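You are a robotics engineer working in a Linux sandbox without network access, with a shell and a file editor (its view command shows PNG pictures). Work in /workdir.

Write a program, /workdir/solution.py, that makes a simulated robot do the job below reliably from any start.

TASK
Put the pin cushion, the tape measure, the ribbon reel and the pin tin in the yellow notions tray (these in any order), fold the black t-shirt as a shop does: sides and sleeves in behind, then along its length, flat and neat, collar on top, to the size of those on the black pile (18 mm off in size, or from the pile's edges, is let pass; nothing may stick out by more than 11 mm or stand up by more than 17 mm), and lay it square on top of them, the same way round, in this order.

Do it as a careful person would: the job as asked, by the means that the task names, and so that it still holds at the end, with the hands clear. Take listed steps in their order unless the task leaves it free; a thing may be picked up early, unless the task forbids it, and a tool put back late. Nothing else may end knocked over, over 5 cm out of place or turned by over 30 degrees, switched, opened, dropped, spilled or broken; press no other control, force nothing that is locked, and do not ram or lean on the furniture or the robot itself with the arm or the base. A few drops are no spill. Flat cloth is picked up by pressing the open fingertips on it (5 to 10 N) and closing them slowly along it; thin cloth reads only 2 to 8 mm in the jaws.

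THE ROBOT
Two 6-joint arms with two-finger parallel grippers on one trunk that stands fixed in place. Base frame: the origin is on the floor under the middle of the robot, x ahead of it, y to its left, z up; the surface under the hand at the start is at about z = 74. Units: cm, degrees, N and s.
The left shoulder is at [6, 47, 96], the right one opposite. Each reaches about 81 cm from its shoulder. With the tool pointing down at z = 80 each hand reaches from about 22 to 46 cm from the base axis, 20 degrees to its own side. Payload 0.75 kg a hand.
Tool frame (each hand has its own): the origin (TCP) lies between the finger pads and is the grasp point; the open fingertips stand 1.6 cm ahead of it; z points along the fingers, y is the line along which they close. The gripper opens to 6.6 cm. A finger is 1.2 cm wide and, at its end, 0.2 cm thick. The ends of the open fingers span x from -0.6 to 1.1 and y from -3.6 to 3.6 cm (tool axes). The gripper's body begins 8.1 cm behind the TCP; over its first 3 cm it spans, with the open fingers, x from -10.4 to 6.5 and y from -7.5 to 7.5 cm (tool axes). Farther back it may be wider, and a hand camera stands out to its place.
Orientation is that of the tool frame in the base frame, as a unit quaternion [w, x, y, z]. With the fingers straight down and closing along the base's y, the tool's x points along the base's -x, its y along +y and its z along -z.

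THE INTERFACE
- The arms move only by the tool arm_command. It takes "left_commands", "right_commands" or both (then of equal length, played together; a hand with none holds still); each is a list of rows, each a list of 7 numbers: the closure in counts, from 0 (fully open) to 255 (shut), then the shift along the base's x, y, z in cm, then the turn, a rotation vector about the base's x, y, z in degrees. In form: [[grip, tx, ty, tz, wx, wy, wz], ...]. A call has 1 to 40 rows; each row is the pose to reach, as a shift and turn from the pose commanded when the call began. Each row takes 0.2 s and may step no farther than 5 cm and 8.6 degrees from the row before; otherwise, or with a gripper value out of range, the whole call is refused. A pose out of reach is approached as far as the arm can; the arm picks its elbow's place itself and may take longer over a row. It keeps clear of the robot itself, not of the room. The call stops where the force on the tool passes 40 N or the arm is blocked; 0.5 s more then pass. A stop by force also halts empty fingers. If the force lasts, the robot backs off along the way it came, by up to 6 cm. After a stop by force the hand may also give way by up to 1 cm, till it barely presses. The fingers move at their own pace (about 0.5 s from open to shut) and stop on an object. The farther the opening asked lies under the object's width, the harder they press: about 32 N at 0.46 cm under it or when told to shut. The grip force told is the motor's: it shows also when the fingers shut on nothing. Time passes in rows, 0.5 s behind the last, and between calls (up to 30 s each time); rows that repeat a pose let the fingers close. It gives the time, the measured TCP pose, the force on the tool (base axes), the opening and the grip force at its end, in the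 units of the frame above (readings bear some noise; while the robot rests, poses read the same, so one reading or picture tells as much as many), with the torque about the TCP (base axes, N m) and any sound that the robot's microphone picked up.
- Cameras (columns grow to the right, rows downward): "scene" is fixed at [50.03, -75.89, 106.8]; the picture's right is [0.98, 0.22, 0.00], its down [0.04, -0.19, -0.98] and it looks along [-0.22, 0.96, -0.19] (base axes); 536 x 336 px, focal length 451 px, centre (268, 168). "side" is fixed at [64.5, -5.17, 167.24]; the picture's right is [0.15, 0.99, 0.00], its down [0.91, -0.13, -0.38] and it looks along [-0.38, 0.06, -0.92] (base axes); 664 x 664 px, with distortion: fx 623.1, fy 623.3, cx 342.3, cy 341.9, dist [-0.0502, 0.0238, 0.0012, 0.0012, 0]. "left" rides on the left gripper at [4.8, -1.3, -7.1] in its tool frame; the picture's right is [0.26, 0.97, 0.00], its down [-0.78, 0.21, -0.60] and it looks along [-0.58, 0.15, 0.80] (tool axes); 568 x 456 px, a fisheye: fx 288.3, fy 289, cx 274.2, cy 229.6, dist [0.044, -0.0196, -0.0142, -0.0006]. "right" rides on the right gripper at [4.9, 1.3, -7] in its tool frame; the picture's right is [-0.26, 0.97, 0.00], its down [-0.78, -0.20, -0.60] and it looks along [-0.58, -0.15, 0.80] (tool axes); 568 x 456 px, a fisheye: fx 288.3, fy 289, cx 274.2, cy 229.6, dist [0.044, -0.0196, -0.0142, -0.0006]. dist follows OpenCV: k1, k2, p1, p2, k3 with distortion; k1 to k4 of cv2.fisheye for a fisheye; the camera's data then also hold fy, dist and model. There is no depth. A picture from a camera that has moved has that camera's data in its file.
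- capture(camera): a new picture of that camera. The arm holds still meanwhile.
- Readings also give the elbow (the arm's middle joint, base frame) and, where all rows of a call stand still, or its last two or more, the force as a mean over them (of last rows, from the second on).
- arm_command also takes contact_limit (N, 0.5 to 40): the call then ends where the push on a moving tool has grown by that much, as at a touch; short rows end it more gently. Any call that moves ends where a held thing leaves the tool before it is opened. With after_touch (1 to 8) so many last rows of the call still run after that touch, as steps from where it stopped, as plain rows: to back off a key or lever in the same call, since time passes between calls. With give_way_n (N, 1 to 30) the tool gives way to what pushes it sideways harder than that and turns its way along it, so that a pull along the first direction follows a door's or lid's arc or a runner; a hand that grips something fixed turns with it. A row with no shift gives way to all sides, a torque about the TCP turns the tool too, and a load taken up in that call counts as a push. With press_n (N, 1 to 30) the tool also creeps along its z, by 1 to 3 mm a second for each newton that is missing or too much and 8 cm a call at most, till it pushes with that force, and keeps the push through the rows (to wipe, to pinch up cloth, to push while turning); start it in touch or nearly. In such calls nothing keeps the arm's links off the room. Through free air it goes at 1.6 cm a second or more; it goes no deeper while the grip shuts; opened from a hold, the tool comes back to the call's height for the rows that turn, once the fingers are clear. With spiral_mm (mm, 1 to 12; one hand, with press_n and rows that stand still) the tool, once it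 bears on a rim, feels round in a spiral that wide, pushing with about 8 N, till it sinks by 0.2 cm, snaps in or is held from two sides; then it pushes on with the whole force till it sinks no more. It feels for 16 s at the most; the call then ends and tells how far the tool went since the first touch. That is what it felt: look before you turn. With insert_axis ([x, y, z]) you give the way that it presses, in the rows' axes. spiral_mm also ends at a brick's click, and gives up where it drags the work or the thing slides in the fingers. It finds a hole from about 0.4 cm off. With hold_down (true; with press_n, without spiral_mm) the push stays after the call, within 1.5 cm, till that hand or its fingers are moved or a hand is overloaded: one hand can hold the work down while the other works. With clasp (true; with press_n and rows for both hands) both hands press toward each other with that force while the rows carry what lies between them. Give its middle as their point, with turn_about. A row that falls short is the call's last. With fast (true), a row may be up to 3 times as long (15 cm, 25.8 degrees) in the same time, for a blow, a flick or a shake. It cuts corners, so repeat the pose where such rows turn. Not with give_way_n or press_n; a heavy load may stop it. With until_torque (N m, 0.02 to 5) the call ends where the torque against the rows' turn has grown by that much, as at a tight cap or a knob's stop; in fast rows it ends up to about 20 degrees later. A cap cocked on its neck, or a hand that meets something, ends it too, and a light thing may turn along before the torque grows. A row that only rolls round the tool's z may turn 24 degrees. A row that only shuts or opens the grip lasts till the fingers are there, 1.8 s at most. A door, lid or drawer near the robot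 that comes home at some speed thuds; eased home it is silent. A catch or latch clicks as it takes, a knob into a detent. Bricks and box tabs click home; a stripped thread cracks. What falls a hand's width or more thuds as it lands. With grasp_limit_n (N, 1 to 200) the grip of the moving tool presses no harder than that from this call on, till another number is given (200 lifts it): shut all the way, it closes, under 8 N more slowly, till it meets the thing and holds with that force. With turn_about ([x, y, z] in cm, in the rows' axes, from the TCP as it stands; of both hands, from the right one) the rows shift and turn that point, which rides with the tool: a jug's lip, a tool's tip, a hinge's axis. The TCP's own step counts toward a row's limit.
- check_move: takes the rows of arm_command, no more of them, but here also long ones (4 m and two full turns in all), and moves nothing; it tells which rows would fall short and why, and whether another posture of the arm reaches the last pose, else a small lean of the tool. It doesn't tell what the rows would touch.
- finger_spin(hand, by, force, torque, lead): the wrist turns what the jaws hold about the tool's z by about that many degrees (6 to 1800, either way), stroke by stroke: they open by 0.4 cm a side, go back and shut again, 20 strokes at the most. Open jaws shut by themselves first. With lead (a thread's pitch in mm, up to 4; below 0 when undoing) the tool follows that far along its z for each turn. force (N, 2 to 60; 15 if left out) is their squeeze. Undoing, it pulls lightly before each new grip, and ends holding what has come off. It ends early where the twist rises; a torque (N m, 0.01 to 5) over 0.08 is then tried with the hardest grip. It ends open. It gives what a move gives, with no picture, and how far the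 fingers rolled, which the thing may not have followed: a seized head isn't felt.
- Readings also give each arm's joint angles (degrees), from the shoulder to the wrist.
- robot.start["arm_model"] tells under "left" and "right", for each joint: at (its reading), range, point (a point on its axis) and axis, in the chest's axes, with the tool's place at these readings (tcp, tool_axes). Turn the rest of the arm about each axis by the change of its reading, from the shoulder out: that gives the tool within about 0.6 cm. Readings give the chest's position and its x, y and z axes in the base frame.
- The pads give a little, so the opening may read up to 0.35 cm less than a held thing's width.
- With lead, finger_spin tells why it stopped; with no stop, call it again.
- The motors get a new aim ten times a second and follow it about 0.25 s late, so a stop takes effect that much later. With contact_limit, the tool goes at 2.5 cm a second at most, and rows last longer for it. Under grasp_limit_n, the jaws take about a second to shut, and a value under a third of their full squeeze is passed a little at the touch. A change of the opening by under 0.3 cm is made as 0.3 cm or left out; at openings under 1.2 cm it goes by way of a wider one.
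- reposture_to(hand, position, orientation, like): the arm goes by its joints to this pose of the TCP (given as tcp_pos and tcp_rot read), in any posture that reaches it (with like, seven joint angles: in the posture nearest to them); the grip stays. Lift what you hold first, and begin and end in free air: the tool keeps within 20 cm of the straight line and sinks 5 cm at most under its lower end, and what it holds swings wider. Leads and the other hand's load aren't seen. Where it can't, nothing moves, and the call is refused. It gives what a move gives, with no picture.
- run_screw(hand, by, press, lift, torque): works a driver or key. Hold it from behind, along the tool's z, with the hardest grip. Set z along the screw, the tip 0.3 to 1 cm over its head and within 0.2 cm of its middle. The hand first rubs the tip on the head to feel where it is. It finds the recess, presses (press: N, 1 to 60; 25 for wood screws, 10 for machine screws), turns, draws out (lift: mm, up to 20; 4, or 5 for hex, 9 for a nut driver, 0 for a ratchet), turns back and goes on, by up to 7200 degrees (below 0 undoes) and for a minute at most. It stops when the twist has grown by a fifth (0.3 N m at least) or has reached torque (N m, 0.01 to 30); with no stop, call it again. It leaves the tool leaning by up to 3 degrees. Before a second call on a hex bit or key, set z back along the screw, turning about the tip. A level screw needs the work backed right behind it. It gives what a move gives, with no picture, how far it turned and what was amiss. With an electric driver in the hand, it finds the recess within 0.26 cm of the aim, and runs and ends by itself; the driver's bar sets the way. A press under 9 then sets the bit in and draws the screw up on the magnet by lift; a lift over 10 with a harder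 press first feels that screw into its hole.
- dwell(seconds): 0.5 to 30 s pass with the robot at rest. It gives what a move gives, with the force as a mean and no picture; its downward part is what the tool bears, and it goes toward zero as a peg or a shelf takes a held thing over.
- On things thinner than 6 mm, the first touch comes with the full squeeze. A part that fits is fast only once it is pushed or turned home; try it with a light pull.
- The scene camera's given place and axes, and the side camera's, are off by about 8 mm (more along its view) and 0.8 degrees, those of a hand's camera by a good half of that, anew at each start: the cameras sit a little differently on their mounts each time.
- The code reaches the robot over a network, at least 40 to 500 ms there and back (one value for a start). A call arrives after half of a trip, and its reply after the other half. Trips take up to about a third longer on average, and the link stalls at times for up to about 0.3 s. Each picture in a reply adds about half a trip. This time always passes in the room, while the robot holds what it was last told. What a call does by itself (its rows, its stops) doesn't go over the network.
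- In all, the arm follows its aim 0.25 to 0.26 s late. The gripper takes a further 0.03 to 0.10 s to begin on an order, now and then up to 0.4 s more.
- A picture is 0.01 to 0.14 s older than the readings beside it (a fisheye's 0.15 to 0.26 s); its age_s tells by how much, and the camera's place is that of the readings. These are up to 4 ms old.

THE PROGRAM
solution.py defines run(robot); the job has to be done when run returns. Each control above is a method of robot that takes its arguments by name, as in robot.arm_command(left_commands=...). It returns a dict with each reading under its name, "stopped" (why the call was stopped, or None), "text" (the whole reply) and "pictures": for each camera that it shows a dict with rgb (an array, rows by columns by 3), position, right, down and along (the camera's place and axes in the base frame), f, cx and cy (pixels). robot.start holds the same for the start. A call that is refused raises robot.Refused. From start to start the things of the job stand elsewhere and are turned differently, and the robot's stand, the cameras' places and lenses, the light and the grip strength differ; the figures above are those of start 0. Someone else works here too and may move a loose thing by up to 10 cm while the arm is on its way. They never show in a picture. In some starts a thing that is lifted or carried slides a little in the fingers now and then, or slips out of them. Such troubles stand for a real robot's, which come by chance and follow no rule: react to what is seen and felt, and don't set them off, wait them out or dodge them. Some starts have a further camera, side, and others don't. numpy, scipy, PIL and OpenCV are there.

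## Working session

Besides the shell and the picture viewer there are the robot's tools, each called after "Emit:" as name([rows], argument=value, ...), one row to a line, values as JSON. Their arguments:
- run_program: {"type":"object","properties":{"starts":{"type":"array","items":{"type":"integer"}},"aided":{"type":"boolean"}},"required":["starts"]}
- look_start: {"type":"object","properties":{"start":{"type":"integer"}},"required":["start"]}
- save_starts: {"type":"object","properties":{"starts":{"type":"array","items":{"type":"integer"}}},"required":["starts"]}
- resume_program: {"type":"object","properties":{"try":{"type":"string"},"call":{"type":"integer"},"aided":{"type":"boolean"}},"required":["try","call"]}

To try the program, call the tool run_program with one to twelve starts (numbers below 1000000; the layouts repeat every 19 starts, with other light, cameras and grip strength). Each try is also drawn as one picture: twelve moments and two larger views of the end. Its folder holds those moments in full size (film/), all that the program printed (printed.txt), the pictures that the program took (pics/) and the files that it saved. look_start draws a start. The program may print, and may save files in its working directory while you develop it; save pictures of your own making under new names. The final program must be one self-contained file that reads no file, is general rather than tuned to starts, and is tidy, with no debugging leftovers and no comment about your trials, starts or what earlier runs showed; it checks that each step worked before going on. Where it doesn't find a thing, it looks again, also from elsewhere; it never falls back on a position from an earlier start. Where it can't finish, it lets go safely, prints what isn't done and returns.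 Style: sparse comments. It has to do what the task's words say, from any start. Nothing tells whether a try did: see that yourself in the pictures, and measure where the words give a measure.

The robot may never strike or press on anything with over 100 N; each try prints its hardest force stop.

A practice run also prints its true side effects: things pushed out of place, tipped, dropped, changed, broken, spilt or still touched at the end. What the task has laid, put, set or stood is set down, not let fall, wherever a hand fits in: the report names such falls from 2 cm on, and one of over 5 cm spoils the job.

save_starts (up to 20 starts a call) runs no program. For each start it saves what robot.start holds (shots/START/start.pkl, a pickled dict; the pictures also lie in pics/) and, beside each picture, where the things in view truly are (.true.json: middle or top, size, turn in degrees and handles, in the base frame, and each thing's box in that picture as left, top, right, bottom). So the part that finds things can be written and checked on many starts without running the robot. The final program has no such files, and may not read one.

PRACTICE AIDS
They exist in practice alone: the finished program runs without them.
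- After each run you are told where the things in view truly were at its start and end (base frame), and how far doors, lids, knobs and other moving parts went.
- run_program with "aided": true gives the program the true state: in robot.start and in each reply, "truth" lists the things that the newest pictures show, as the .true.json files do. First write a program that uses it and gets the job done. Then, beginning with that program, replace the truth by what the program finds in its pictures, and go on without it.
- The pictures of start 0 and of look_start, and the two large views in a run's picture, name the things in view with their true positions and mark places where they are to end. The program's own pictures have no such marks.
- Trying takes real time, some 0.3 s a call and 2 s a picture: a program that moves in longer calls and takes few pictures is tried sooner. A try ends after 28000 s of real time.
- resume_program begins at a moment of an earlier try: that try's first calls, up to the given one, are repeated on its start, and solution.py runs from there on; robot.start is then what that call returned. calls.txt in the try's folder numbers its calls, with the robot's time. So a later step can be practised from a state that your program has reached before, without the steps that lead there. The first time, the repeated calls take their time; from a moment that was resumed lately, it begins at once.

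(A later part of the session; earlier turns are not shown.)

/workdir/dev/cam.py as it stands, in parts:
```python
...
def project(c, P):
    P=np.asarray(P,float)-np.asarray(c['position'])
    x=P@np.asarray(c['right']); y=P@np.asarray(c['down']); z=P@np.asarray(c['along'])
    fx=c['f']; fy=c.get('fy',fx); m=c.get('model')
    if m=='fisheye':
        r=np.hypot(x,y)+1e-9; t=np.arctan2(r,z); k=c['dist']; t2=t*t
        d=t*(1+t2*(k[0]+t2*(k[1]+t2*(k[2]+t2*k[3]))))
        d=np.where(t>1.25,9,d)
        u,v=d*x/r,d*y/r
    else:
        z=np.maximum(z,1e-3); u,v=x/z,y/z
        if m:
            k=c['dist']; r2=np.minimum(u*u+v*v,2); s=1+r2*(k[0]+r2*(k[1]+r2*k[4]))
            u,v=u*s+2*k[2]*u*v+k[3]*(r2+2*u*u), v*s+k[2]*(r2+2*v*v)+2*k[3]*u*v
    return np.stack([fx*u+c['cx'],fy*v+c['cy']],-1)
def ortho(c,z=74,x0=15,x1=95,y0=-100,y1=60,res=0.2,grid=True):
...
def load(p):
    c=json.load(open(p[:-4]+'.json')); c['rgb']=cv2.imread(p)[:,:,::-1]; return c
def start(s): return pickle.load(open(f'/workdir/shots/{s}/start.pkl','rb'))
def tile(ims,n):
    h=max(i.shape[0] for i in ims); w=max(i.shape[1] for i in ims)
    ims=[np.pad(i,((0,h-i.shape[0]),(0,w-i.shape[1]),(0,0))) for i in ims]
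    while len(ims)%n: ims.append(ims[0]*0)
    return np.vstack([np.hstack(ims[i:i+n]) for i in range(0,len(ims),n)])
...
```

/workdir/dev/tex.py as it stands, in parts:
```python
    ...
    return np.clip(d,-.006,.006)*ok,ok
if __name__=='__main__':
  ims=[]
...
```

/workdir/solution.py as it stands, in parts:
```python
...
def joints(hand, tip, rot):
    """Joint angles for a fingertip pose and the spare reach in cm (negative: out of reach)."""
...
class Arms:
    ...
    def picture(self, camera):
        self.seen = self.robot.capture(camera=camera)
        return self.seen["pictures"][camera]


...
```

View /workdir/tmp/a.png

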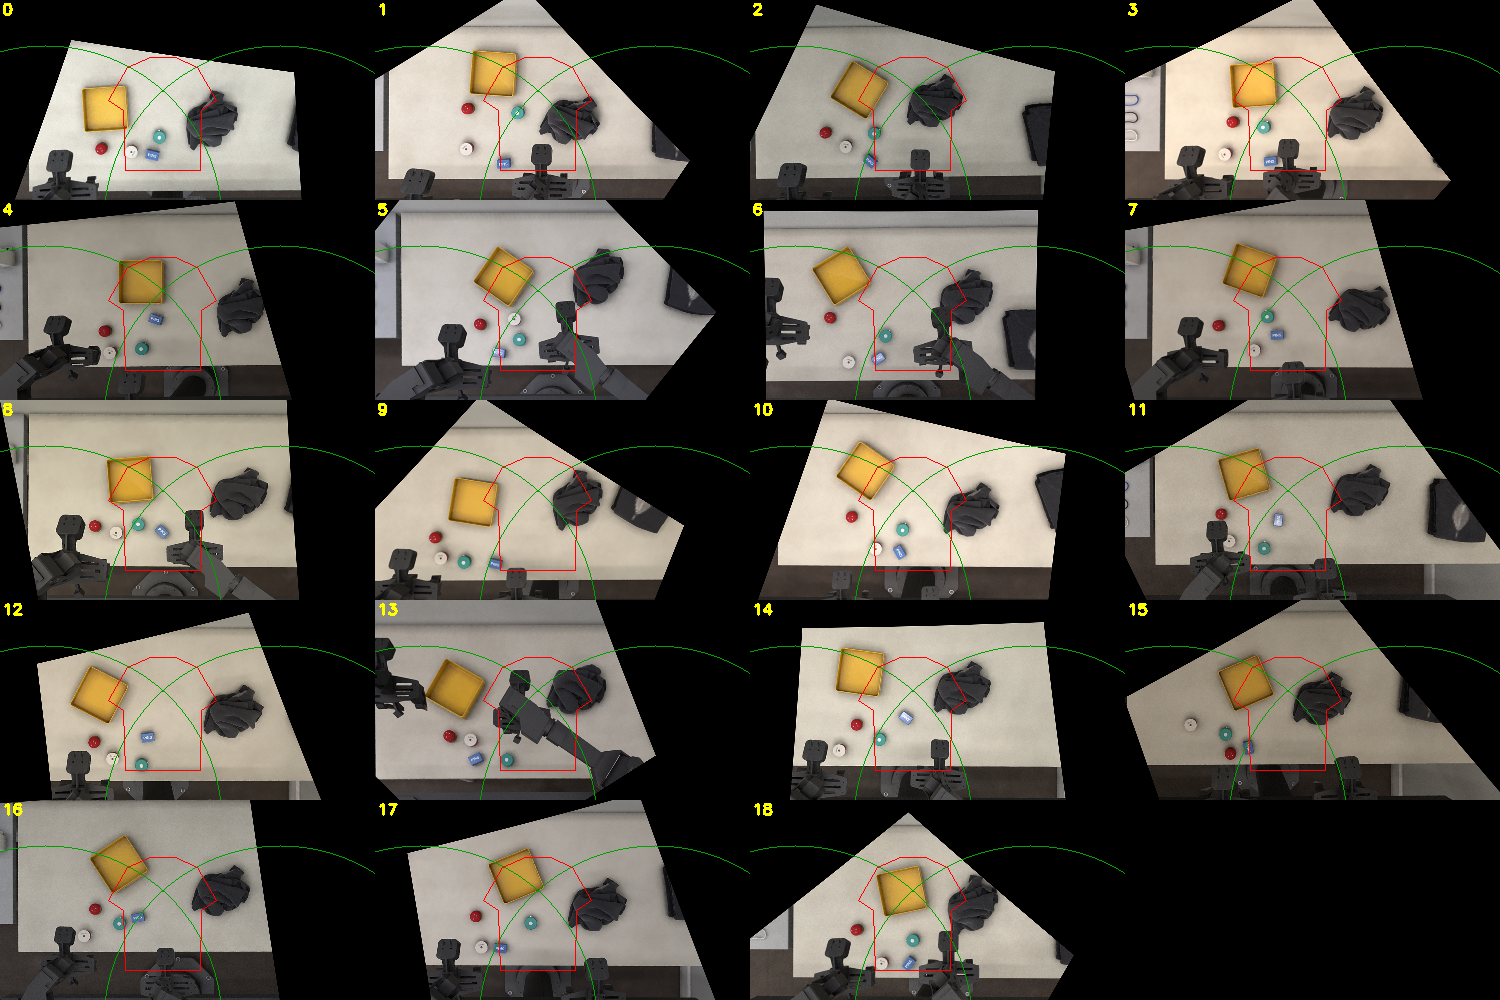

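```bash
cd /workdir; cp dev/a_motion.py dev/old_motion.py; cat > dev/a_motion.py <<'E'
"""Clears the notions into their tray, folds the black t-shirt and lays it on the pile.

Poses are those of the fingertips, in the base frame, in cm and degrees.
"""
from itertools import combinations

import cv2
import numpy as np
from scipy import ndimage
from scipy.optimize import least_squares
from scipy.spatial.transform import Rotation as Rot

HANDS = ("left", "right")
SIDE = {"left": 1.0, "right": -1.0}
SHOULDER = {h: np.array([6.0, 47.0 * SIDE[h], 96.0]) for h in HANDS}
UPPER_ARM, FOREARM, HAND, TIP, JAWS = 30.58, 30.0, 20.0, 1.6, 6.6
OPEN, SHUT = 0.0, 255.0
TABLE = 74.0
UP = np.array([0.0, 0.0, 1.0])
DOWN = Rot.from_matrix(np.diag([-1.0, 1.0, -1.0]))


class Trouble(Exception):
    """A step that could not be done."""


# ---------------------------------------------------------------- geometry

def norm(v):
    return float(np.linalg.norm(v))


def unit(v):
    return np.asarray(v, float) / (norm(v) + 1e-12)


def heading(v):
    return float(np.degrees(np.arctan2(v[1], v[0])))


def along(angle):
    return np.array([np.cos(np.radians(angle)), np.sin(np.radians(angle))])


def turned(points, angle):
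    c, s = along(angle)
    return np.asarray(points, float) @ np.array([[c, s], [-s, c]])


def wrap(angle, period=360.0):
    return (angle + period / 2) % period - period / 2


def at(xy, z):
    return np.array([xy[0], xy[1], z], float)


def other(hand):
    return HANDS[1 - HANDS.index(hand)]


def radial(hand, p):
    return heading(np.asarray(p)[:2] - SHOULDER[hand][:2])


def distance(hand, p):
    return norm(np.asarray(p)[:2] - SHOULDER[hand][:2])


def swing(toward, tilt):
    c, s = along(toward)
    return Rot.from_rotvec(np.radians(tilt) * np.array([s, -c, 0.0]))


def tool(yaw=0.0, tilt=0.0, toward=None):
    """Fingers down and closing across the heading yaw, then swung by tilt toward a heading."""
    return swing(yaw if toward is None else toward, tilt) * Rot.from_euler("z", yaw, degrees=True) * DOWN


def counts(width):
    return float(np.clip(SHUT * (1 - width / JAWS), OPEN, SHUT))


# ---------------------------------------------------------------- arms

class Posture:
    """The arm's joints for a fingertip pose; spare is the reach left over."""

    def __init__(self, hand, tip, rot):
        _, y, z = rot.as_matrix().T
        shoulder, wrist = SHOULDER[hand], tip - (HAND + TIP) * z
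        w = wrist - shoulder
        r, d = np.hypot(w[0], w[1]), norm(w)
        lowest = np.radians(81.0)
        if np.arctan2(r, w[2]) > lowest:
            spare = FOREARM - np.hypot(max(r - UPPER_ARM * np.sin(lowest), 0.0), w[2] - UPPER_ARM * np.cos(lowest))
        else:
            spare = UPPER_ARM + FOREARM - d
        self.spare = min(spare, d - 14.0)
        cos = min((UPPER_ARM ** 2 + d * d - FOREARM ** 2) / (2 * UPPER_ARM * d), 1.0)
        upper = np.arctan2(r, w[2]) - np.arccos(cos)
        out, side = np.array([w[0], w[1], 0.0]) / r, np.array([-w[1], w[0], 0.0]) / r
        elbow = shoulder + UPPER_ARM * (np.sin(upper) * out + np.cos(upper) * UP)
        fore = unit(wrist - elbow)
        under = fore[2] * out - (fore @ out) * UP
        twist = np.arctan2(z @ side, z @ under)
        hinge = np.cos(twist) * side - np.sin(twist) * under
        self.twist = np.degrees(twist)
        self.pitch = np.degrees(np.arccos(np.clip(fore @ z, -1, 1)))
        self.roll = np.degrees(np.arctan2(-hinge @ rot.apply([-1.0, 0, 0]), hinge @ y))
        self.axes = np.array([UP, side, side, fore, hinge, z])
        self.pivots = np.array([shoulder, shoulder, elbow, wrist, wrist, wrist])

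    def lack(self, margin=1.2):
        """How far the pose lies outside what the arm does with ease."""
        angles = max(18 - self.pitch, 0) + max(self.pitch - 120, 0) + max(abs(self.twist) - 100, 0)
        return max(margin - self.spare, 0) + 0.3 * angles

    def response(self, point):
        """Turn and shift of a point of the hand for one degree of each joint."""
        return np.radians(self.axes.T), np.radians(np.cross(self.axes, point - self.pivots).T)


def leaning(hand, tip, rot, margin=1.2):
    """The orientation rot, swung toward or away from the shoulder no more than the reach demands."""
    toward = radial(hand, tip)
    best, least = rot, np.inf
    for tilt in sorted(np.arange(-60.0, 100.0, 1.5), key=abs):
        swung = swing(toward, tilt) * rot
        lack = Posture(hand, tip, swung).lack(margin)
        if lack == 0:
            return swung
        if lack < least:
            best, least = swung, lack
    return best


def between(start, goal, step, turn):
    """Evenly spaced rows from start (left out) to goal, within the given shift and turn."""
    n, turns = 1, {}
    for h, (p, r, _) in goal.items():
        turns[h] = (r * start[h][1].inv()).as_rotvec()
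        shift = norm(p - start[h][0]) + TIP * norm(turns[h])
        n = max(n, int(np.ceil(shift / step)), int(np.ceil(np.degrees(norm(turns[h])) / turn)))
    return [{h: (p + s * (goal[h][0] - p), Rot.from_rotvec(s * turns[h]) * r, g + s * (goal[h][2] - g))
             for h, (p, r, g) in start.items()} for s in np.arange(1, n) / n] + [goal]


class Arms:
    """Moves the fingertips through waypoints, allowing for the offsets of the joints."""

    def __init__(self, robot):
        self.robot = robot
        self.reply = robot.start
        self.offsets = {h: np.zeros(6) for h in HANDS}
        self.sent = {h: self.reading(h) for h in HANDS}
        self.grip = {h: OPEN for h in HANDS}

    def reading(self, hand):
        w, x, y, z = self.reply[hand + "_tcp_rot"]
        rot = Rot.from_quat([x, y, z, w])
        return np.array(self.reply[hand + "_tcp_pos"], float) + rot.apply([0, 0, TIP]), rot

    def corrected(self, hand, tip, rot, sign=1.0):
        turn, shift = (sign * j @ self.offsets[hand] for j in Posture(hand, tip, rot).response(tip))
        return tip + shift, Rot.from_rotvec(turn) * rot

    def tip(self, hand):
        return self.corrected(hand, *self.reading(hand))[0]

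    def aim(self, hand):
        return self.corrected(hand, *self.sent[hand])

    def width(self, hand):
        return float(self.reply[hand + "_gripper_width"])

    def force(self, hand):
        return np.array(self.reply[hand + "_force"], float)

    def move(self, paths, step=4.4, turn=7.8, rest=0, **options):
        """paths: per hand, waypoints (tip, rot, grip), where None keeps the value before. True if all were reached."""
        rows = [{h: (*self.aim(h), self.grip[h]) for h in paths}]
        for i in range(max(map(len, paths.values()))):
            goal = {}
            for h, path in paths.items():
                point = path[i] if i < len(path) else (None, None, None)
                p, r, g = (old if new is None else new for new, old in zip(point, rows[-1][h]))
                p = np.asarray(p, float)
                goal[h] = (p, r if point[0] is None and point[1] is None else leaning(h, p, r), g)
            for row in between(rows[-1], goal, step, turn):
                if row is not goal:
                    row = {h: (p, leaning(h, p, r, 0.6), g) for h, (p, r, g) in row.items()}
                rows += between(rows[-1], row, 4.6, 8.0)
        sent = [{h: (*self.sent[h], self.grip[h]) for h in paths}]
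        for row in rows[1:] + rest * rows[-1:]:
            sent += between(sent[-1], {h: (*self.corrected(h, p, r, -1.0), g) for h, (p, r, g) in row.items()}, 4.95, 8.55)
        return all(self._play(sent[first:first + 40], options) for first in range(1, len(sent), 40))

    def _play(self, rows, options):
        commands = {}
        for h in rows[0]:
            p0, r0 = self.sent[h]
            tcp0 = p0 - r0.apply([0, 0, TIP])
            commands[h + "_commands"] = [
                np.r_[g, p - r.apply([0, 0, TIP]) - tcp0, (r * r0.inv()).as_rotvec(degrees=True)].tolist()
                for p, r, g in (row[h] for row in rows)]
        self.reply = self.robot.arm_command(**commands, **options)
        done = not self.reply["stopped"]
        for h, (p, r, self.grip[h]) in rows[-1].items():
            tip, rot = self.reading(h)
            short = norm(tip - p) > 4.0 or (rot * r.inv()).magnitude() > np.radians(10)
            self.sent[h] = (tip, rot) if short or self.reply["stopped"] else (p, r)
            done &= not short
        return done

    def go(self, hand, tip=None, rot=None, grip=None, **options):
        return self.move({hand: [(tip, rot, grip)]}, **options)
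E
cat > tmp/t.py <<'E'
import sys; sys.path.insert(0,'dev')
exec(open('dev/a_motion.py').read())
import old_motion as om, pickle, time
m,d=pickle.load(open('runs/007_start0/data.pkl','rb'))
for c,r,p,t in d[:-1:3]:
    w,x,y,z=r[c+'_tcp_rot']; R=Rot.from_quat([x,y,z,w]); tip=np.array(r[c+'_tcp_pos'])+R.apply([0,0,1.6])
    P=Posture(c,tip,R); print(c,np.round([P.spare,P.twist,P.pitch,P.roll],1),np.round(om.joints(c,tip,R),1),r[c+'_joint angles'][4:], np.round(P.axes[4]@unit(np.cross(P.axes[3],P.axes[5])),3))
t=time.time()
for i in range(1000): Posture(c,tip,R)
print(time.time()-t)
E
python tmp/t.py
```

```text
left [  5.2  -6.1 100.2 -40.9] [  5.2  -6.1 100.2 -40.9] [6.2, 100.0, 40.8] 1.0
left [ 19.2   7.6  53.7 -42.5] [ 19.2   7.6  53.7 -42.5] [-7.4, 53.7, 42.4] 1.0
left [  1.1   0.4 103.3 -58. ] [  1.1   0.4 103.3 -58. ] [-0.3, 103.2, 58.0] 1.0
left [ 21.8  25.3  38.8 -69.8] [ 21.8  25.3  38.8 -69.8] [-25.2, 38.8, 69.6] 1.0
right [10.9  0.7 63.3  1.6] [10.9  0.7 63.3  1.6] [0.7, 63.4, 1.5] 1.0
right [  5.5   7.6  80.5 -42.8] [  5.5   7.6  80.5 -42.8] [7.6, 80.5, -42.9] 1.0
right [ 1.4  1.  99.3 13.2] [ 1.4  1.  99.3 13.2] [1.0, 99.2, 13.2] 1.0
0.03914904594421387
```

```bash
cd /workdir
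cat > tmp/cov.py <<'E'
import sys; sys.path.insert(0,'dev')
exec(open('dev/a_motion.py').read())
from cam import *
m,d=pickle.load(open('runs/007_start0/data.pkl','rb'))
fs=[f for f in sorted(glob.glob(f'runs/007_start0/pics/0*.png')) if '/000' not in f]
CAM={}
for h in HANDS:
    ims=[cv2.imread(f) for f,x in zip(fs,d) if x[0]==h]
    c,r,p,t=[x for x in d if x[0]==h][0]
    w,x,y,z=r[c+'_tcp_rot']; R=Rot.from_quat([x,y,z,w]); tip=np.array(r[c+'_tcp_pos'])+R.apply([0,0,1.6])
    mx=np.max([cv2.GaussianBlur(i.max(2),(0,0),1.5) for i in ims],0)
    CAM[h]=(p,R,tip,mx)
def fake(h,tip,rot):
    p,R,t0,mx=CAM[h]; D=rot*R.inv(); q=dict(p)
    for k in('right','down','along'): q[k]=D.apply(p[k])
    q['position']=tip+D.apply(p['position']-t0); q['rgb']=np.repeat(((mx>100)*200).astype(np.uint8)[:,:,None],3,2)
    return q
if __name__=='__main__':
  ims=[]
  for tip,yaw,tilt in [((40,14,108),0,0),((40,14,108),-15,0),((40,14,108),-15,12),((36,12,114),-15,0),((42,22,116),-15,0),((44,14,104),-15,10),((42,8,104),-15,10),((40,20,118),-30,0),((44,16,110),-45,0),((36,5,104),-15,15)]:
    tip=np.array(tip,float); r=leaning('left',tip,tool(yaw,tilt)); q=fake('left',tip,r)
    o=ortho(q,74,15,90,-45,45,.3); cv2.putText(o,'%s %d %d'%(tip.astype(int),yaw,tilt),(30,240),0,.45,(0,160,0),1)
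    cv2.circle(o,(int((45-q['position'][1])/.3),int((90-q['position'][0])/.3)),4,(255,0,0),-1)
    sh=np.array([[72,5],[68,14],[55,21.6],[51,15.5],[27,15]]); sh=np.vstack([sh,(sh*[1,-1])[::-1]])
    cv2.polylines(o,[np.array([[(45-y)/.3,(90-x)/.3] for x,y in sh]).astype(int)],True,(255,0,255))
    ims.append(o)
  ims+=[cv2.resize(cv2.cvtColor(CAM[h][3],cv2.COLOR_GRAY2BGR),(300,240)) for h in HANDS]
  cv2.imwrite('tmp/a.png',tile(ims,4))
E
python tmp/cov.py && echo ok
```

```text
ok
```

View /workdir/tmp/a.png

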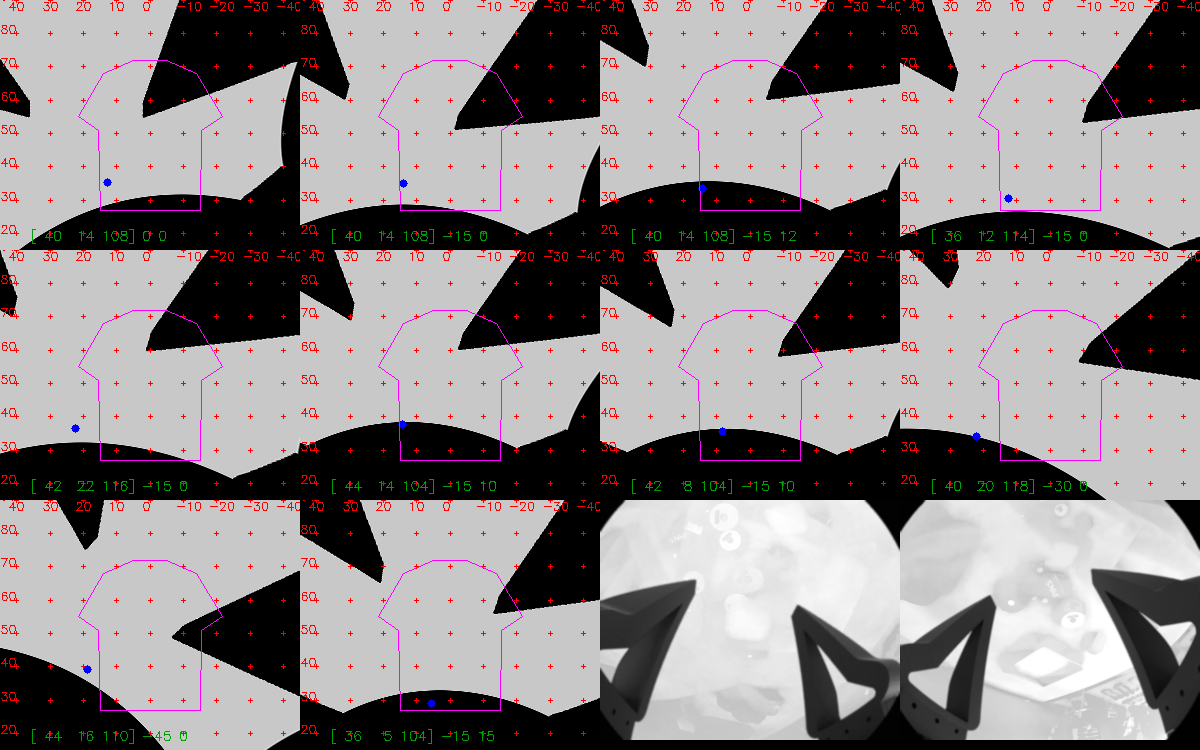

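```bash
cd /workdir; cat > dev/b_vision.py <<'E'


# ---------------------------------------------------------------- cameras

class Chart:
    """A grid over a part of the table, indexed [x, y]."""

    def __init__(self, x0, x1, y0, y1, cell):
        self.origin, self.cell = np.array([x0, y0], float), cell
        self.xy = np.stack(np.meshgrid(np.arange(x0, x1, cell), np.arange(y0, y1, cell), indexing="ij"), -1)
        self.x, self.y = self.xy[..., 0], self.xy[..., 1]

    @classmethod
    def around(cls, p, half, cell):
        return cls(p[0] - half, p[0] + half, p[1] - half, p[1] + half, cell)

    def disc(self, radius):
        n = int(round(radius / self.cell))
        return (np.hypot(*np.mgrid[-n:n + 1, -n:n + 1]) <= n + 0.3).astype(np.uint8)

    def grown(self, mask, by):
        change = cv2.dilate if by > 0 else cv2.erode
        return change(mask.astype(np.uint8), self.disc(abs(by))) > 0

    def area(self, mask):
        return float(mask.sum()) * self.cell ** 2

    def blobs(self, mask, least):
        """The connected parts of a mask with their holes filled, largest first."""
        labels, count = ndimage.label(mask)
        sizes = np.bincount(labels.ravel(), minlength=count + 1)[1:] * self.cell ** 2
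        return [ndimage.binary_fill_holes(labels == i + 1) for i in np.argsort(-sizes) if sizes[i] >= least]

    def box(self, mask):
        """Middle, heading of the longer side, length and width of the smallest rectangle round a mask."""
        middle, (a, b), angle = cv2.minAreaRect(self.xy[mask].astype(np.float32))
        return np.array(middle), wrap(angle + 90 * (b > a), 180), max(a, b) + self.cell, min(a, b) + self.cell

    def sample(self, image, points):
        index = (np.asarray(points, float) - self.origin) / self.cell
        return ndimage.map_coordinates(image.astype(np.float32), np.moveaxis(index, -1, 0), order=1, mode="nearest")


class Picture:
    """A picture from a hand's fisheye camera."""

    def __init__(self, data, hand, tip, rot):
        self.hand, self.rgb = hand, np.ascontiguousarray(data["rgb"])
        self.focal, self.centre = np.array([data["f"], data["fy"]]), np.array([data["cx"], data["cy"]]) - 0.5
        self.lens = np.r_[np.asarray(data["dist"])[::-1], 1.0]
        self.read_place = np.array(data["position"], float)
        self.read_axes = np.array([data["right"], data["down"], data["along"]], float)
        turn, shift = Posture(hand, tip, rot).response(self.read_place)
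        mount = rot.as_matrix()
        self.turn, self.shift = np.hstack([turn, np.radians(mount), 0 * mount]), np.hstack([shift, 0 * mount, mount])

    def correct(self, errors):
        """errors: six joint offsets, then the turn and the shift of the camera on its mount."""
        self.place = self.read_place + self.shift @ errors
        self.axes = Rot.from_rotvec(self.turn @ errors).apply(self.read_axes)

    def prepare(self, errors, clear):
        self.correct(errors)
        self.clear, self.white = clear, np.ones(3, np.float32)
        colour, seen = self.top(Chart(32, 80, -80, 45, 1.5), TABLE)
        colour = colour[seen & (colour.min(-1) > 0.55 * colour.max(-1))]
        if len(colour):
            bright = colour.sum(1)
            self.white = np.median(colour[bright >= 0.7 * np.percentile(bright, 90)], axis=0)
        return self

    def pixels(self, points):
        p = (points - self.place) @ self.axes.T
        r = np.hypot(p[..., 0], p[..., 1]) + 1e-9
        angle = np.arctan2(r, p[..., 2])
        scale = np.where(angle < 1.25, angle * np.polyval(self.lens, angle ** 2), 9.0) / r
        return p[..., :2] * scale[..., None] * self.focal + self.centre

    def rays(self, pixels):
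        p = (pixels - self.centre) / self.focal
        angle = r = np.hypot(p[:, 0], p[:, 1]) + 1e-9
        for _ in range(12):
            angle = r / np.polyval(self.lens, angle ** 2)
        return np.c_[p * (np.sin(angle) / r)[:, None], np.cos(angle)]

    def top(self, chart, z):
        """The view from above of the plane at height z: colours relative to the table's, and what is in sight."""
        uv = self.pixels(np.dstack([chart.xy, np.full(chart.x.shape, z)])).astype(np.float32)
        colour = cv2.remap(self.rgb, uv, None, cv2.INTER_LINEAR).astype(np.float32) / self.white
        return colour, cv2.remap(self.clear, uv, None, cv2.INTER_NEAREST) > 0


def matched_rays(pictures, clear):
    """Pairs of pictures and the rays, in camera axes, of features that both show."""
    sift, features = cv2.SIFT_create(600, contrastThreshold=0.02), []
    for p in pictures:
        points, codes = sift.detectAndCompute(cv2.cvtColor(p.rgb, cv2.COLOR_RGB2GRAY), clear[p.hand])
        if len(points) > 5:
            codes = np.sqrt(codes / codes.sum(1, keepdims=True))
            features.append((pictures.index(p), p.rays(np.array([k.pt for k in points])), codes))
    pairs, rays = [], []
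    for (i, rays_i, codes_i), (j, rays_j, codes_j) in combinations(features, 2):
        if norm(pictures[i].read_place - pictures[j].read_place) > 4:
            gap = np.sqrt(np.maximum(2 - 2 * codes_i @ codes_j.T, 0))
            best = gap.argmin(1)
            first, second = np.partition(gap, 1, axis=1)[:, :2].T
            for k in np.flatnonzero((first < 0.75 * second) & (gap.argmin(0)[best] == np.arange(len(best)))):
                pairs.append((i, j))
                rays.append((rays_i[k], rays_j[best[k]]))
    return np.array(pairs, int).reshape(-1, 2), np.array(rays).reshape(-1, 2, 3)


def fit_errors(pictures, clear):
    """The errors of joints and camera mounts that make matched rays meet, and how many then do."""
    pairs, rays = matched_rays(pictures, clear)
    spread = np.tile([0.5, 0.4, 0.6, 2, 2, 2, 0.4, 0.4, 0.4, 0.3, 0.3, 0.3], 2)

    def misses(errors):
        for p in pictures:
            p.correct(errors.reshape(2, 12)[HANDS.index(p.hand)])
        places, axes = np.array([p.place for p in pictures]), np.array([p.axes for p in pictures])
        a, b = np.einsum("nki,nkij->knj", rays, axes[pairs])
        base = places[pairs[:, 0]] - places[pairs[:, 1]]
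        na, nb = np.cross(base, a), np.cross(base, b)
        return pictures[0].focal[0] * (na * b).sum(1) / np.sqrt((na * na + nb * nb).sum(1))

    def cost(errors, scale):
        miss = misses(errors) / scale
        return np.r_[0.7 * np.sign(miss) * np.sqrt(np.log1p(miss ** 2)), errors / spread]

    errors = np.zeros(24)
    for scale in (8, 4, 2, 1, 0.6):
        errors = least_squares(cost, errors, args=(scale,), max_nfev=6).x
    return dict(zip(HANDS, errors.reshape(2, 12))), int((np.abs(misses(errors)) < 1).sum())


class Eyes:
    """Takes pictures with the hands' cameras, which it first calibrates together with the arms."""

    TOUR = [((38, 52, 104), 10, -5, 10), ((46, 40, 96), -50, 15, 20), ((40, 30, 108), 20, -15, 20),
            ((45, 22, 100), 60, -10, 60), ((30, 18, 94), -20, 25, -20), ((40, 20, 93), -100, 0, 0),
            ((44, 18, 97), -60, -12, -60), ((33, 14, 112), -15, 0, 0)]

    def __init__(self, arms):
        self.arms = arms

    def shot(self, hand):
        return Picture(self.arms.robot.capture(camera=hand)["pictures"][hand], hand, *self.arms.reading(hand))

    def calibrate(self):
        pictures = []
        for lift in (0, 5):
            for (x, y, z), yaw, tilt, toward in self.TOUR:
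                self.arms.move({h: [((x, s * y, z + lift), tool(s * yaw, tilt, s * toward), OPEN)]
                                for h, s in SIDE.items()}, rest=3)
                pictures += [self.shot(h) for h in HANDS]
            self.clear = {h: self.past_fingers([p.rgb for p in pictures if p.hand == h]) for h in HANDS}
            self.errors, matches = fit_errors(pictures, self.clear)
            if matches > 250:
                break
        self.arms.offsets = {h: self.errors[h][:6] for h in HANDS}
        return [p.prepare(self.errors[p.hand], self.clear[p.hand]) for p in pictures]

    @staticmethod
    def past_fingers(images):
        """The pixels that the open fingers and the lens's rim leave free: those are dark in all pictures."""
        grey = [cv2.GaussianBlur(image.max(2), (0, 0), 1.2) for image in images]
        brightest = np.max([g / np.percentile(g, 90) for g in grey], axis=0)
        blind = cv2.dilate((brightest < 0.55).astype(np.uint8), np.ones((9, 9)))
        blind[[0, 1, -2, -1], :] = blind[:, [0, 1, -2, -1]] = 1
        return 1 - blind

    def picture(self, hand):
        return self.shot(hand).prepare(self.errors[hand], self.clear[hand])

    def look(self, poses):
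        """Brings the open hands to poses {hand: (tip, rot)} and takes a picture with each."""
        self.arms.move({h: [(p, r, OPEN)] for h, (p, r) in poses.items()}, rest=2)
        return [self.picture(h) for h in poses]

    def look_at(self, hand, xy, height, yaw):
        """A picture from a camera about that high over the table, with xy between the fingers."""
        return self.look({hand: (at(xy - 0.1 * height * along(yaw), TABLE + height - 9), tool(yaw))})[0]


def shade(colour):
    return colour.mean(-1)


def pale(colour):
    return (shade(colour) > 0.6) & (colour.min(-1) > 0.75 * colour.max(-1))


def dark(colour):
    return (shade(colour) < 0.56) & (colour.max(-1) - colour.min(-1) < 0.17)


def votes(pictures, chart, z, test):
    """For each cell, the share of the pictures that see it in which it passes the test, and their number."""
    views = [p.top(chart, z) for p in pictures]
    count = np.sum([seen for _, seen in views], axis=0)
    return np.sum([test(colour) & seen for colour, seen in views], axis=0) / np.maximum(count, 1), count


def table_edges(pictures):
    """x of the table's near edge and y of its left end."""
    chart = Chart(14, 80, -45, 56, 0.25)
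    share, count = votes(pictures, chart, TABLE, lambda colour: ~dark(colour))
    top, seen = (share > 0.6) & (count > 0), count > 0
    middle = np.abs(chart.y[0]) < 40
    rows = top[:, middle].sum(1) / np.maximum(seen[:, middle].sum(1), 1)
    off = np.flatnonzero((rows < 0.3) & (chart.x[:, 0] < 42))
    near = chart.x[off[-1] + 1, 0] if len(off) else chart.x[0, 0]
    deep = chart.x[:, 0] > near + 4
    columns = top[deep].sum(0) / np.maximum(seen[deep].sum(0), 1)
    off = np.flatnonzero((columns < 0.4) & (chart.y[0] > 30))
    return near, chart.y[0, off[0] if len(off) else -1]
E
cat > dev/c_notions.py <<'E'


# ---------------------------------------------------------------- notions and tray

def red(c):
    return (c[..., 0] > 2 * c[..., 1:].max(-1)) & (c[..., 0] > 0.3)


def teal(c):
    return (c[..., 1] > 1.45 * c[..., 0]) & (c[..., 2] > 0.8 * c[..., 1]) & (c[..., 2] < 1.13 * c[..., 1]) & (c[..., 1] > 0.3)


def blue(c):
    return (c[..., 2] > 1.2 * c[..., 0]) & (c[..., 2] > 1.13 * c[..., 1]) & (c[..., 2] > 0.45)


def yellow(c):
    return (c[..., 2] < 0.6 * c[..., 1]) & (c[..., 1] > 0.6 * c[..., 0]) & (c[..., 0] > 0.5)


# name: colour, height of the middle of the coloured part, area from above
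NOTIONS = {"pin cushion": (red, 2.0, 16.5), "tape measure": (teal, 1.1, 20.0),
           "ribbon reel": (None, 2.2, 18.0), "pin tin": (blue, 1.0, 17.5)}
TRAY_HALF, TRAY_RIM, TRAY_FLOOR, TRAY_SPOT = 8.5, 3.0, 0.4, 3.4


def reel_in(picture, chart):
    """The reel shows as a small dark hole in a white disc."""
    colour, seen = picture.top(chart, TABLE + NOTIONS["ribbon reel"][1])
    n = len(chart.disc(2.0)) // 2
    radius = np.hypot(*np.mgrid[-n:n + 1, -n:n + 1]) * chart.cell
    hole, ring = (m / m.sum() for m in (1.0 * (radius < 0.4), 1.0 * ((radius > 0.8) & (radius < 1.95))))
    grey = shade(colour)
    white = (grey > 0.75) & (colour.min(-1) > 0.75 * colour.max(-1)) & seen
    contrast = cv2.filter2D(grey, -1, ring) - cv2.filter2D(grey, -1, hole)
    contrast[cv2.filter2D(white.astype(np.float32), -1, ring) < 0.88] = 0
    if contrast.max() < 0.22:
        return None
    peak = chart.xy.reshape(-1, 2)[contrast.argmax()]
    near = (np.linalg.norm(chart.xy - peak, axis=-1) < 0.6) & (contrast > 0.7 * contrast.max())
    return chart.xy[near].mean(0), 0.0


def notion_in(picture, chart, name):
    test, height, area = NOTIONS[name]
    if test is None:
        return reel_in(picture, chart)
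    colour, seen = picture.top(chart, TABLE + height)
    patch = chart.grown(chart.grown(test(colour) & seen, 0.6), -0.6)
    for blob in chart.blobs(patch, 0.4 * area):
        if 0.65 * area < chart.area(blob) < 2.2 * area and seen[chart.grown(blob, 0.3)].all():
            return chart.xy[blob].mean(0), chart.box(blob)[1]
    return None


def tray_in(picture, chart):
    colour, seen = picture.top(chart, TABLE + TRAY_RIM / 2)
    for blob in chart.blobs(yellow(colour) & seen, 100)[:1]:
        middle, yaw, length, width = chart.box(blob)
        if 2 * TRAY_HALF - 0.8 < width and length < 2 * TRAY_HALF + 3.5 and chart.area(blob) > 0.8 * length * width:
            return middle, yaw
    return None


def best_sighting(pictures, find):
    """Of what find() makes of each picture, that which was seen most nearly from above."""
    found = [(p, find(p)) for p in pictures]
    found = [(norm(p.place[:2] - f[0]) / (p.place[2] - TABLE), f) for p, f in found if f]
    if len(found) > 2:
        middle = np.median([f[0] for _, f in found], axis=0)
        found = [item for item in found if norm(item[1][0] - middle) < 3] or found
    return min(found, key=lambda item: item[0])[1] if found else None


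def off_square(points, middle, yaw, half):
    """Distance of points from a square; negative inside."""
    d = np.abs(turned(np.asarray(points) - middle, -yaw)) - half
    return np.linalg.norm(np.maximum(d, 0), axis=-1) + np.minimum(d.max(-1), 0)


class Notions:
    """The left hand's work: notions into the tray, and the tray out of the shirt's way and back."""

    hand = "left"

    def __init__(self, arms, eyes, pictures, near, left_end):
        self.arms, self.eyes = arms, eyes
        self.chart = Chart(near, near + 58, -25, left_end, 0.2)
        self.aside = left_end - TRAY_HALF - 1.5
        self.things = {n: best_sighting(pictures, lambda p: notion_in(p, self.chart, n)) for n in NOTIONS}
        self.tray = best_sighting(pictures, lambda p: tray_in(p, self.chart))
        self.home = None

    def search(self, what, find, guess):
        """Looks where a thing was last seen, then from elsewhere."""
        views = [] if guess is None else [(guess[0], 30, radial(self.hand, guess[0]) + 20), (guess[0], 36, -5)]
        views += [((42, 12), 40, -15), ((55, 28), 38, -10), ((36, 30), 40, 10), ((56, 6), 38, -40)]
        for xy, height, yaw in views:
            found = find(self.eyes.look_at(self.hand, np.array(xy, float), height, yaw))
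            if found:
                return found
        raise Trouble("the %s is not to be seen" % what)

    def find(self, name):
        self.things[name] = self.search(name, lambda p: notion_in(p, self.chart, name), self.things[name])
        return self.things[name]

    def find_tray(self):
        middle, yaw = self.search("tray", lambda p: tray_in(p, self.chart), self.tray)
        known = self.tray[1] if self.tray else 0.0
        self.tray = middle, known + wrap(yaw - known, 90)
        self.home = self.home or self.tray
        return self.tray

    def in_tray(self, name):
        return self.things[name] is not None and off_square(self.things[name][0], *self.tray, TRAY_HALF) < -1.5

    def loose(self):
        return [n for n in NOTIONS if not self.in_tray(n)]

    def clear_away(self):
        self.find_tray()
        for name in NOTIONS:
            if self.things[name] is None:
                self.find(name)
        for _ in range(12):
            blocking = self.make_room()
            if not self.loose():
                for name in NOTIONS:
                    self.things[name] = notion_in(self.above_tray(name), self.chart, name) or self.find(name)
            if self.loose():
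                self.put_in_tray((blocking or self.loose())[0])
            elif not blocking:
                return
        raise Trouble("not in the tray: " + ", ".join(self.loose()))

    def above_tray(self, name):
        if name == next(iter(NOTIONS)):
            self.check = self.eyes.look_at(self.hand, self.tray[0], 30, radial(self.hand, self.tray[0]) + 15)
        return self.check

    def make_room(self):
        """Slides the tray to the far left, unless notions lie in the way: those are returned."""
        middle, yaw = self.tray
        if middle[1] > min(self.aside, 38) - 2.5 and abs(wrap(yaw, 90)) < 15 and middle[0] > 57:
            return []
        blocking = None
        for x in (64, 66, 62, 68, 60):
            goal, turn = np.array([x, min(self.aside, 40)]), wrap(-yaw, 90)
            swept = [(middle + s * (goal - middle), yaw + s * turn) for s in np.linspace(0.1, 1, 10)]
            blocking = [n for n in self.loose() if min(off_square(self.things[n][0], *t, TRAY_HALF) for t in swept) < 3.2]
            if not blocking:
                self.slide_tray(goal, yaw + turn, 2.0)
                break
        return blocking

    def put_back_tray(self):
        if self.home and (norm(self.tray[0] - self.home[0]) > 1.5 or abs(self.tray[1] - self.home[1]) > 8):
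            self.find_tray()
            self.slide_tray(*self.home, 1.5)

    def slide_tray(self, goal, goal_yaw, within):
        hand, arms = self.hand, self.arms
        for _ in range(4):
            middle, yaw = self.tray
            turn = goal_yaw - yaw
            if norm(goal - middle) < within and abs(turn) < 8:
                return
            walls = [(middle + 8.3 * along(n), goal + 8.3 * along(n + turn), n) for n in yaw + 90 * np.arange(4)]
            start, end, normal = min(walls, key=lambda w: max(distance(hand, w[0]), distance(hand, w[1])))
            closing = radial(hand, start) + wrap(normal + 90 - radial(hand, start), 180)
            z, spin = TABLE + 1.0, Rot.from_euler("z", turn, degrees=True)
            rot = leaning(hand, at(start, z), tool(closing))
            rot = spin.inv() * leaning(hand, at(end, z), spin * rot)
            arms.go(hand, at(start, z + 6), rot, counts(2.6))
            arms.reach(hand, at(start, z))
            arms.go(hand, grip=SHUT, grasp_limit_n=200)
            if 0.05 < arms.width(hand) < 1.5:
                arms.go(hand, at(end, z + 0.6), spin * rot, step=1.6, turn=3)
                arms.reach(hand, at(end, z))
                self.tray = goal, goal_yaw
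            arms.go(hand, grip=counts(2.6))
            arms.go(hand, arms.aim(hand)[0] + 7 * UP)
            self.find_tray()
        if norm(goal - self.tray[0]) > 2.5 * within or abs(goal_yaw - self.tray[1]) > 22:
            raise Trouble("the tray could not be slid to its place")

    def free_spot(self):
        """The farthest free quarter of the tray that the hand reaches."""
        middle, yaw = self.tray
        taken = [self.things[n][0] for n in NOTIONS if self.in_tray(n)]
        spots = [middle + turned([TRAY_SPOT, TRAY_SPOT], yaw + 90 * k) for k in range(4)]
        room = [min([norm(s - t) for t in taken] + [5.5]) for s in spots]
        reach = [distance(self.hand, s) for s in spots]
        return spots[max(range(4), key=lambda k: (reach[k] < 67, room[k], reach[k]))]

    def grasp_for(self, name, spot):
        """Yaw and tilt of the tool that keep the fingers off the neighbours and reach both places."""
        hand = self.hand
        xy, axis = self.things[name]
        outward = radial(hand, xy)
        turns = wrap(axis - outward, 90) + np.array([0, -90, 90]) if name == "pin tin" else np.arange(-90, 91, 10)
        others = [self.things[n][0] for n in NOTIONS if n != name]
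        options = []
        for yaw in outward + turns:
            fingers = xy + np.outer([-4.3, 4.3], along(yaw + 90))
            room = min([norm(f - o) - 2.7 for f in fingers for o in others] + [*off_square(fingers, *self.tray, TRAY_HALF), 1.8])
            for tilt in range(0, 36, 3):
                poses = (at(xy, TABLE), tool(yaw, tilt)), (at(spot, TABLE), tool(radial(hand, spot), tilt))
                lack = sum(Posture(hand, *pose).lack(1.6) for pose in poses)
                options.append((lack - room + 0.004 * abs(yaw - outward) + 0.02 * tilt, yaw, tilt))
        return min(options)[1:]

    def put_in_tray(self, name):
        hand, arms = self.hand, self.arms
        spot, z = self.free_spot(), TABLE + 0.55
        for _ in range(4):
            before = self.things[name][0]
            yaw, tilt = self.grasp_for(name, spot)
            back = -tool(yaw, tilt).apply([0, 0, 1.0])
            picture, = self.eyes.look({hand: (at(before, z) + 10 * back, tool(yaw, tilt))})
            self.things[name] = notion_in(picture, Chart.around(before, 14, 0.1), name) or self.find(name)
            if norm(self.things[name][0] - before) < 1.5:
                break
        if self.in_tray(name):
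            return
        yaw, tilt = self.grasp_for(name, spot)
        ahead = 0.6 * np.tan(np.radians(tilt))
        grasp = at(self.things[name][0] + ahead * along(yaw), z + 0.01 * tilt)
        arms.reach(hand, grasp + 3.5 * UP, tool(yaw, tilt))
        arms.reach(hand, grasp)
        arms.go(hand, grip=SHUT, grasp_limit_n=22)
        width, height = arms.width(hand), arms.tip(hand)[2]
        if 2.8 < width < 5.8:
            yaw = radial(hand, spot)
            goal = at(spot + ahead * along(yaw), height + TRAY_FLOOR)
            arms.reach(hand, at(grasp, height + TRAY_RIM + 1.1))
            carried = arms.go(hand, at(goal, height + TRAY_RIM + 1.6), tool(yaw, tilt), step=3.5)
            if carried and arms.width(hand) > 2.5:
                arms.reach(hand, goal)
                self.things[name] = spot, 0.0
            elif arms.width(hand) > 2.5:
                arms.go(hand, at(arms.tip(hand), height), contact_limit=8)
        arms.go(hand, grip=counts(width + 1.2) if width > 2.8 else OPEN)
        arms.go(hand, at(arms.aim(hand)[0], TABLE + 9))
E
python - <<'E'
import re
s=open('/workdir/dev/a_motion.py').read()
s+='''
    def reach(self, hand, tip, rot=None, grip=None, within=0.25):
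        """Goes to a place and makes up for what the joints' friction leaves of the way."""
        done = self.go(hand, tip, rot, grip, step=3.0)
        miss = tip - self.tip(hand)
        if done and norm(miss) > within:
            done = self.go(hand, self.aim(hand)[0] + np.clip(miss, -1.2, 1.2))
        return done
'''
open('/workdir/dev/a_motion.py','w').write(s)
E
cat > dev/dbg.py <<'E'


import time as _time, pickle as _pickle
_T0 = _time.time()
_N = [0]
_DATA = []
_TRUTH = {}
def _fmt(x):
    if isinstance(x, (np.ndarray, float, np.floating)): return np.round(x, 2).tolist()
    if isinstance(x, (tuple, list)): return [_fmt(v) for v in x]
    if isinstance(x, dict): return {k: _fmt(v) for k, v in x.items()}
    return x
def log(*a):
    with open("log.txt", "a") as f:
        print("[%4.0f]" % (_time.time() - _T0), *[_fmt(x) for x in a], file=f)
def _keep(name, *what):
    with open(name, "ab") as f:
        _pickle.dump(what, f)
_play0 = Arms._play
def _play1(self, rows, options):
    before = dict(self.sent)
    ok = _play0(self, rows, options)
    _N[0] += 1
    for h, (p, r, g) in rows[-1].items():
        tip, rot = self.reading(h)
        log("#%d t=%.1f" % (_N[0], self.reply["time_s"]), h[0], len(rows), "to", np.round(self.corrected(h, p, r)[0], 1), "tilt %d" % np.degrees(np.arccos(min(1, -r.as_matrix()[2, 2]))), "err", tip - p,
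            "F", self.reply[h + "_force"], "w", self.width(h), options or "", self.reply["stopped"] or "", "" if ok else "NOTOK")
    if not ok or "out of reach" in self.reply["text"] or "sound" in self.reply["text"]:
        log("TEXT", [l for l in self.reply["text"].split("\n") if not l.startswith(("left_", "right_", "chest", "time_s", "left j", "right j"))])
    _keep("moves.pkl", _N[0], before, rows, {k: v for k, v in self.reply.items() if k not in ("pictures", "truth")}, dict(self.sent), dict(self.grip))
    return ok
Arms._play = _play1
def _shot1(self, hand):
    reply = self.arms.robot.capture(camera=hand)
    _N[0] += 1
    for t in reply.get("truth", []):
        _TRUTH[t["name"]] = t
    t = [x for x in reply.get("truth", []) if x["name"] == "black t-shirt"]
    log("#%d pic" % _N[0], hand, t and {k: t[0].get(k) for k in ("own_corners", "neck", "lies_open", "top_z")} or "")
    _keep("shots.pkl", _N[0], hand, {k: v for k, v in reply["pictures"][hand].items() if k != "rgb"}, self.arms.reading(hand), reply.get("truth"))
    return Picture(reply["pictures"][hand], hand, *self.arms.reading(hand))
Eyes.shot = _shot1
_fit0 = fit_errors
def fit_errors(pictures, clear):
    e, n = _fit0(pictures, clear)
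    log("calib", n, e)
    _keep("calib.pkl", e, {h: cv2.imencode(".png", c)[1].tobytes() for h, c in clear.items()})
    return e, n
def side_shot(arms, cam="side"):
    reply = arms.robot.capture(camera=cam)
    _N[0] += 1
    for t in reply.get("truth", []):
        _TRUTH[t["name"]] = t
    t = [x for x in reply.get("truth", []) if x["name"] == "black t-shirt"]
    log("#%d pic" % _N[0], cam, t and {k: t[0].get(k) for k in ("own_corners", "neck", "lies_open", "top_z")} or "")
E
cat > dev/exp3.py <<'E'


def run(robot):
    arms = Arms(robot)
    eyes = Eyes(arms)
    pictures = eyes.calibrate()
    near, left_end = table_edges(pictures)
    log("table", near, left_end)
    notions = Notions(arms, eyes, pictures, near, left_end)
    log(notions.things, notions.tray)
    arms.go("right", (30, -40, 108), tool(0))
    try:
        notions.clear_away()
        log(notions.things, notions.tray)
        side_shot(arms)
        notions.put_back_tray()
        log(notions.tray, notions.home)
    except Trouble as e:
        print(e)
E
cat > dev/build.sh <<'E'
#!/bin/sh
cd /workdir/dev
cat a_motion.py b_vision.py c_notions.py $(ls d_*.py e_*.py 2>/dev/null) dbg.py "$@" > ../solution.py
python -m py_compile ../solution.py
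E
chmod +x dev/build.sh; dev/build.sh exp3.py
cat > tmp/t.py <<'E'
import sys,glob,pickle,time
exec(open('solution.py').read())
log=print; _keep=lambda *a:0
for s in (0,3,8,12):
    m,d=pickle.load(open(f'runs/007_start{s}/data.pkl','rb'))
    fs=[f for f in sorted(glob.glob(f'runs/007_start{s}/pics/0*.png')) if '/000' not in f]
    P=[]
    for f,(c,r,p,t) in zip(fs,d[:-1]):
        w,x,y,z=r[c+'_tcp_rot']; R=Rot.from_quat([x,y,z,w]); tip=np.array(r[c+'_tcp_pos'])+R.apply([0,0,1.6])
        p['rgb']=cv2.imread(f)[:,:,::-1]; P.append(Picture(p,c,tip,R))
    t0=time.time()
    clear={h:Eyes.past_fingers([p.rgb for p in P if p.hand==h]) for h in HANDS}
    e,n=_fit0(P,clear); P=[p.prepare(e[p.hand],clear[p.hand]) for p in P]; t1=time.time()
    near,le=table_edges(P); N=Notions(None,None,P,near,le)
    T={x['name']:x for x in d[0][3]}
    print(s,n,near,le,'t %.1f %.1f'%(t1-t0,time.time()-t1))
    for k,v in list(N.things.items())+[('notions tray',N.tray)]:
        al=[(notion_in(p,N.chart,k) if k in NOTIONS else tray_in(p,N.chart)) for p in P]; al=np.array([a[0]-T[k]['centre'][:2] for a in al if a])
        print('  ',k,np.round(v[0]-T[k]['centre'][:2],2),round(wrap(v[1]-T[k]['yaw'],90)),len(al),np.round(np.median(al,0),2),np.round(np.abs(al-np.median(al,0)).max(0),2))
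E
python tmp/t.py
```

```text
0 1472 18.5 54.5 t 2.1 2.2
   pin cushion [-0.45  0.09] 14 12 [-0.42 -0.16] [0.14 0.26]
   tape measure [-0.48 -0.1 ] -3 15 [-0.43 -0.02] [0.14 0.1 ]
   ribbon reel [-0.4 -0. ] 33 14 [-0.34 -0.  ] [2.31 1.7 ]
   pin tin [-0.22 -0.02] 1 15 [-0.28 -0.02] [0.28 0.34]
   notions tray [0.01 0.18] 0 11 [0.21 0.43] [0.21 0.53]
3 1390 23.75 48.5 t 1.9 2.0
   pin cushion [ 0.29 -0.84] -11 14 [ 0.24 -0.85] [0.12 0.28]
   tape measure [ 0.11 -0.55] 31 17 [ 0.06 -0.55] [0.11 0.12]
   ribbon reel [ 0.35 -0.5 ] -32 14 [ 0.35 -0.4 ] [10.81 19.76]
   pin tin [ 0.12 -0.53] -1 13 [ 0.12 -0.52] [0.21 0.42]
   notions tray [ 0.38 -1.08] -1 8 [ 0.66 -0.67] [0.28 0.41]
8 668 29.0 55.0 t 2.0 2.2
   pin cushion [0.1  0.33] 17 9 [ 0.09 -0.24] [1.04 0.89]
   tape measure [0.31 0.15] 17 17 [-0.05  0.04] [0.84 0.86]
   ribbon reel [ 0.4 -0. ] 28 15 [ 0.12 -0.  ] [13.03 17.96]
   pin tin [ 0.5 -0. ] 2 14 [ 0.17 -0.18] [0.68 0.92]
   notions tray [0.79 0.12] 0 9 [0.63 0.12] [1.56 0.99]
12 1387 23.5 55.75 t 2.0 2.1
   pin cushion [-0.26  0.57] -10 11 [-0.34  0.33] [0.09 0.28]
   tape measure [-0.04  0.66] -25 12 [-0.06  0.67] [0.24 0.15]
   ribbon reel [-0.17  0.43] 6 17 [-0.17  0.52] [0.3  0.12]
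   pin tin [0.07 0.63] 1 16 [0.13 0.6 ] [0.2  0.34]
   notions tray [0.28 1.06] 0 8 [0.27 1.08] [0.29 0.24]
```

```bash
cd /workdir; cat > tmp/ld.py <<'E'
import sys,glob,pickle,time
exec(open('solution.py').read())
log=print; _keep=lambda *a:0
sys.path.insert(0,'dev')
from cam import tile,gam
def old(s):
    m,d=pickle.load(open(f'runs/007_start{s}/data.pkl','rb'))
    fs=[f for f in sorted(glob.glob(f'runs/007_start{s}/pics/0*.png')) if '/000' not in f]
    P=[]
    for f,(c,r,p,t) in zip(fs,d[:-1]):
        w,x,y,z=r[c+'_tcp_rot']; R=Rot.from_quat([x,y,z,w]); tip=np.array(r[c+'_tcp_pos'])+R.apply([0,0,1.6])
        p['rgb']=cv2.imread(f)[:,:,::-1]; P.append(Picture(p,c,tip,R))
    clear={h:Eyes.past_fingers([p.rgb for p in P if p.hand==h]) for h in HANDS}
    e,n=_fit0(P,clear); P=[p.prepare(e[p.hand],clear[p.hand]) for p in P]
    return P,{x['name']:x for x in d[0][3]}
def show(colour,seen=None,g=1):
    im=(np.clip(colour*.8,0,1)**g*255).astype(np.uint8)
    if seen is not None: im[~seen]=(40,0,60)
    return np.ascontiguousarray(im[::-1,::-1,::-1])
E
cat > tmp/t.py <<'E'
exec(open('tmp/ld.py').read())
ims=[]
for s in (0,3,8):
    P,T=old(s)
    ch=Chart(20,80,-25,50,.2)
    for p in P:
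        r=reel_in(p,ch)
        if r and norm(r[0]-T['ribbon reel']['centre'][:2])>1.8: ims.append(show(*p.top(Chart.around(r[0],10,.1),76.2)))
    if s==0:
        for p in P[5:8]+P[13:15]: ims.append(show(*p.top(Chart(10,40,-15,15,.15),74)))
cv2.imwrite('tmp/a.png',tile(ims,5))
E
python tmp/t.py && echo ok
```

```text
ok
```

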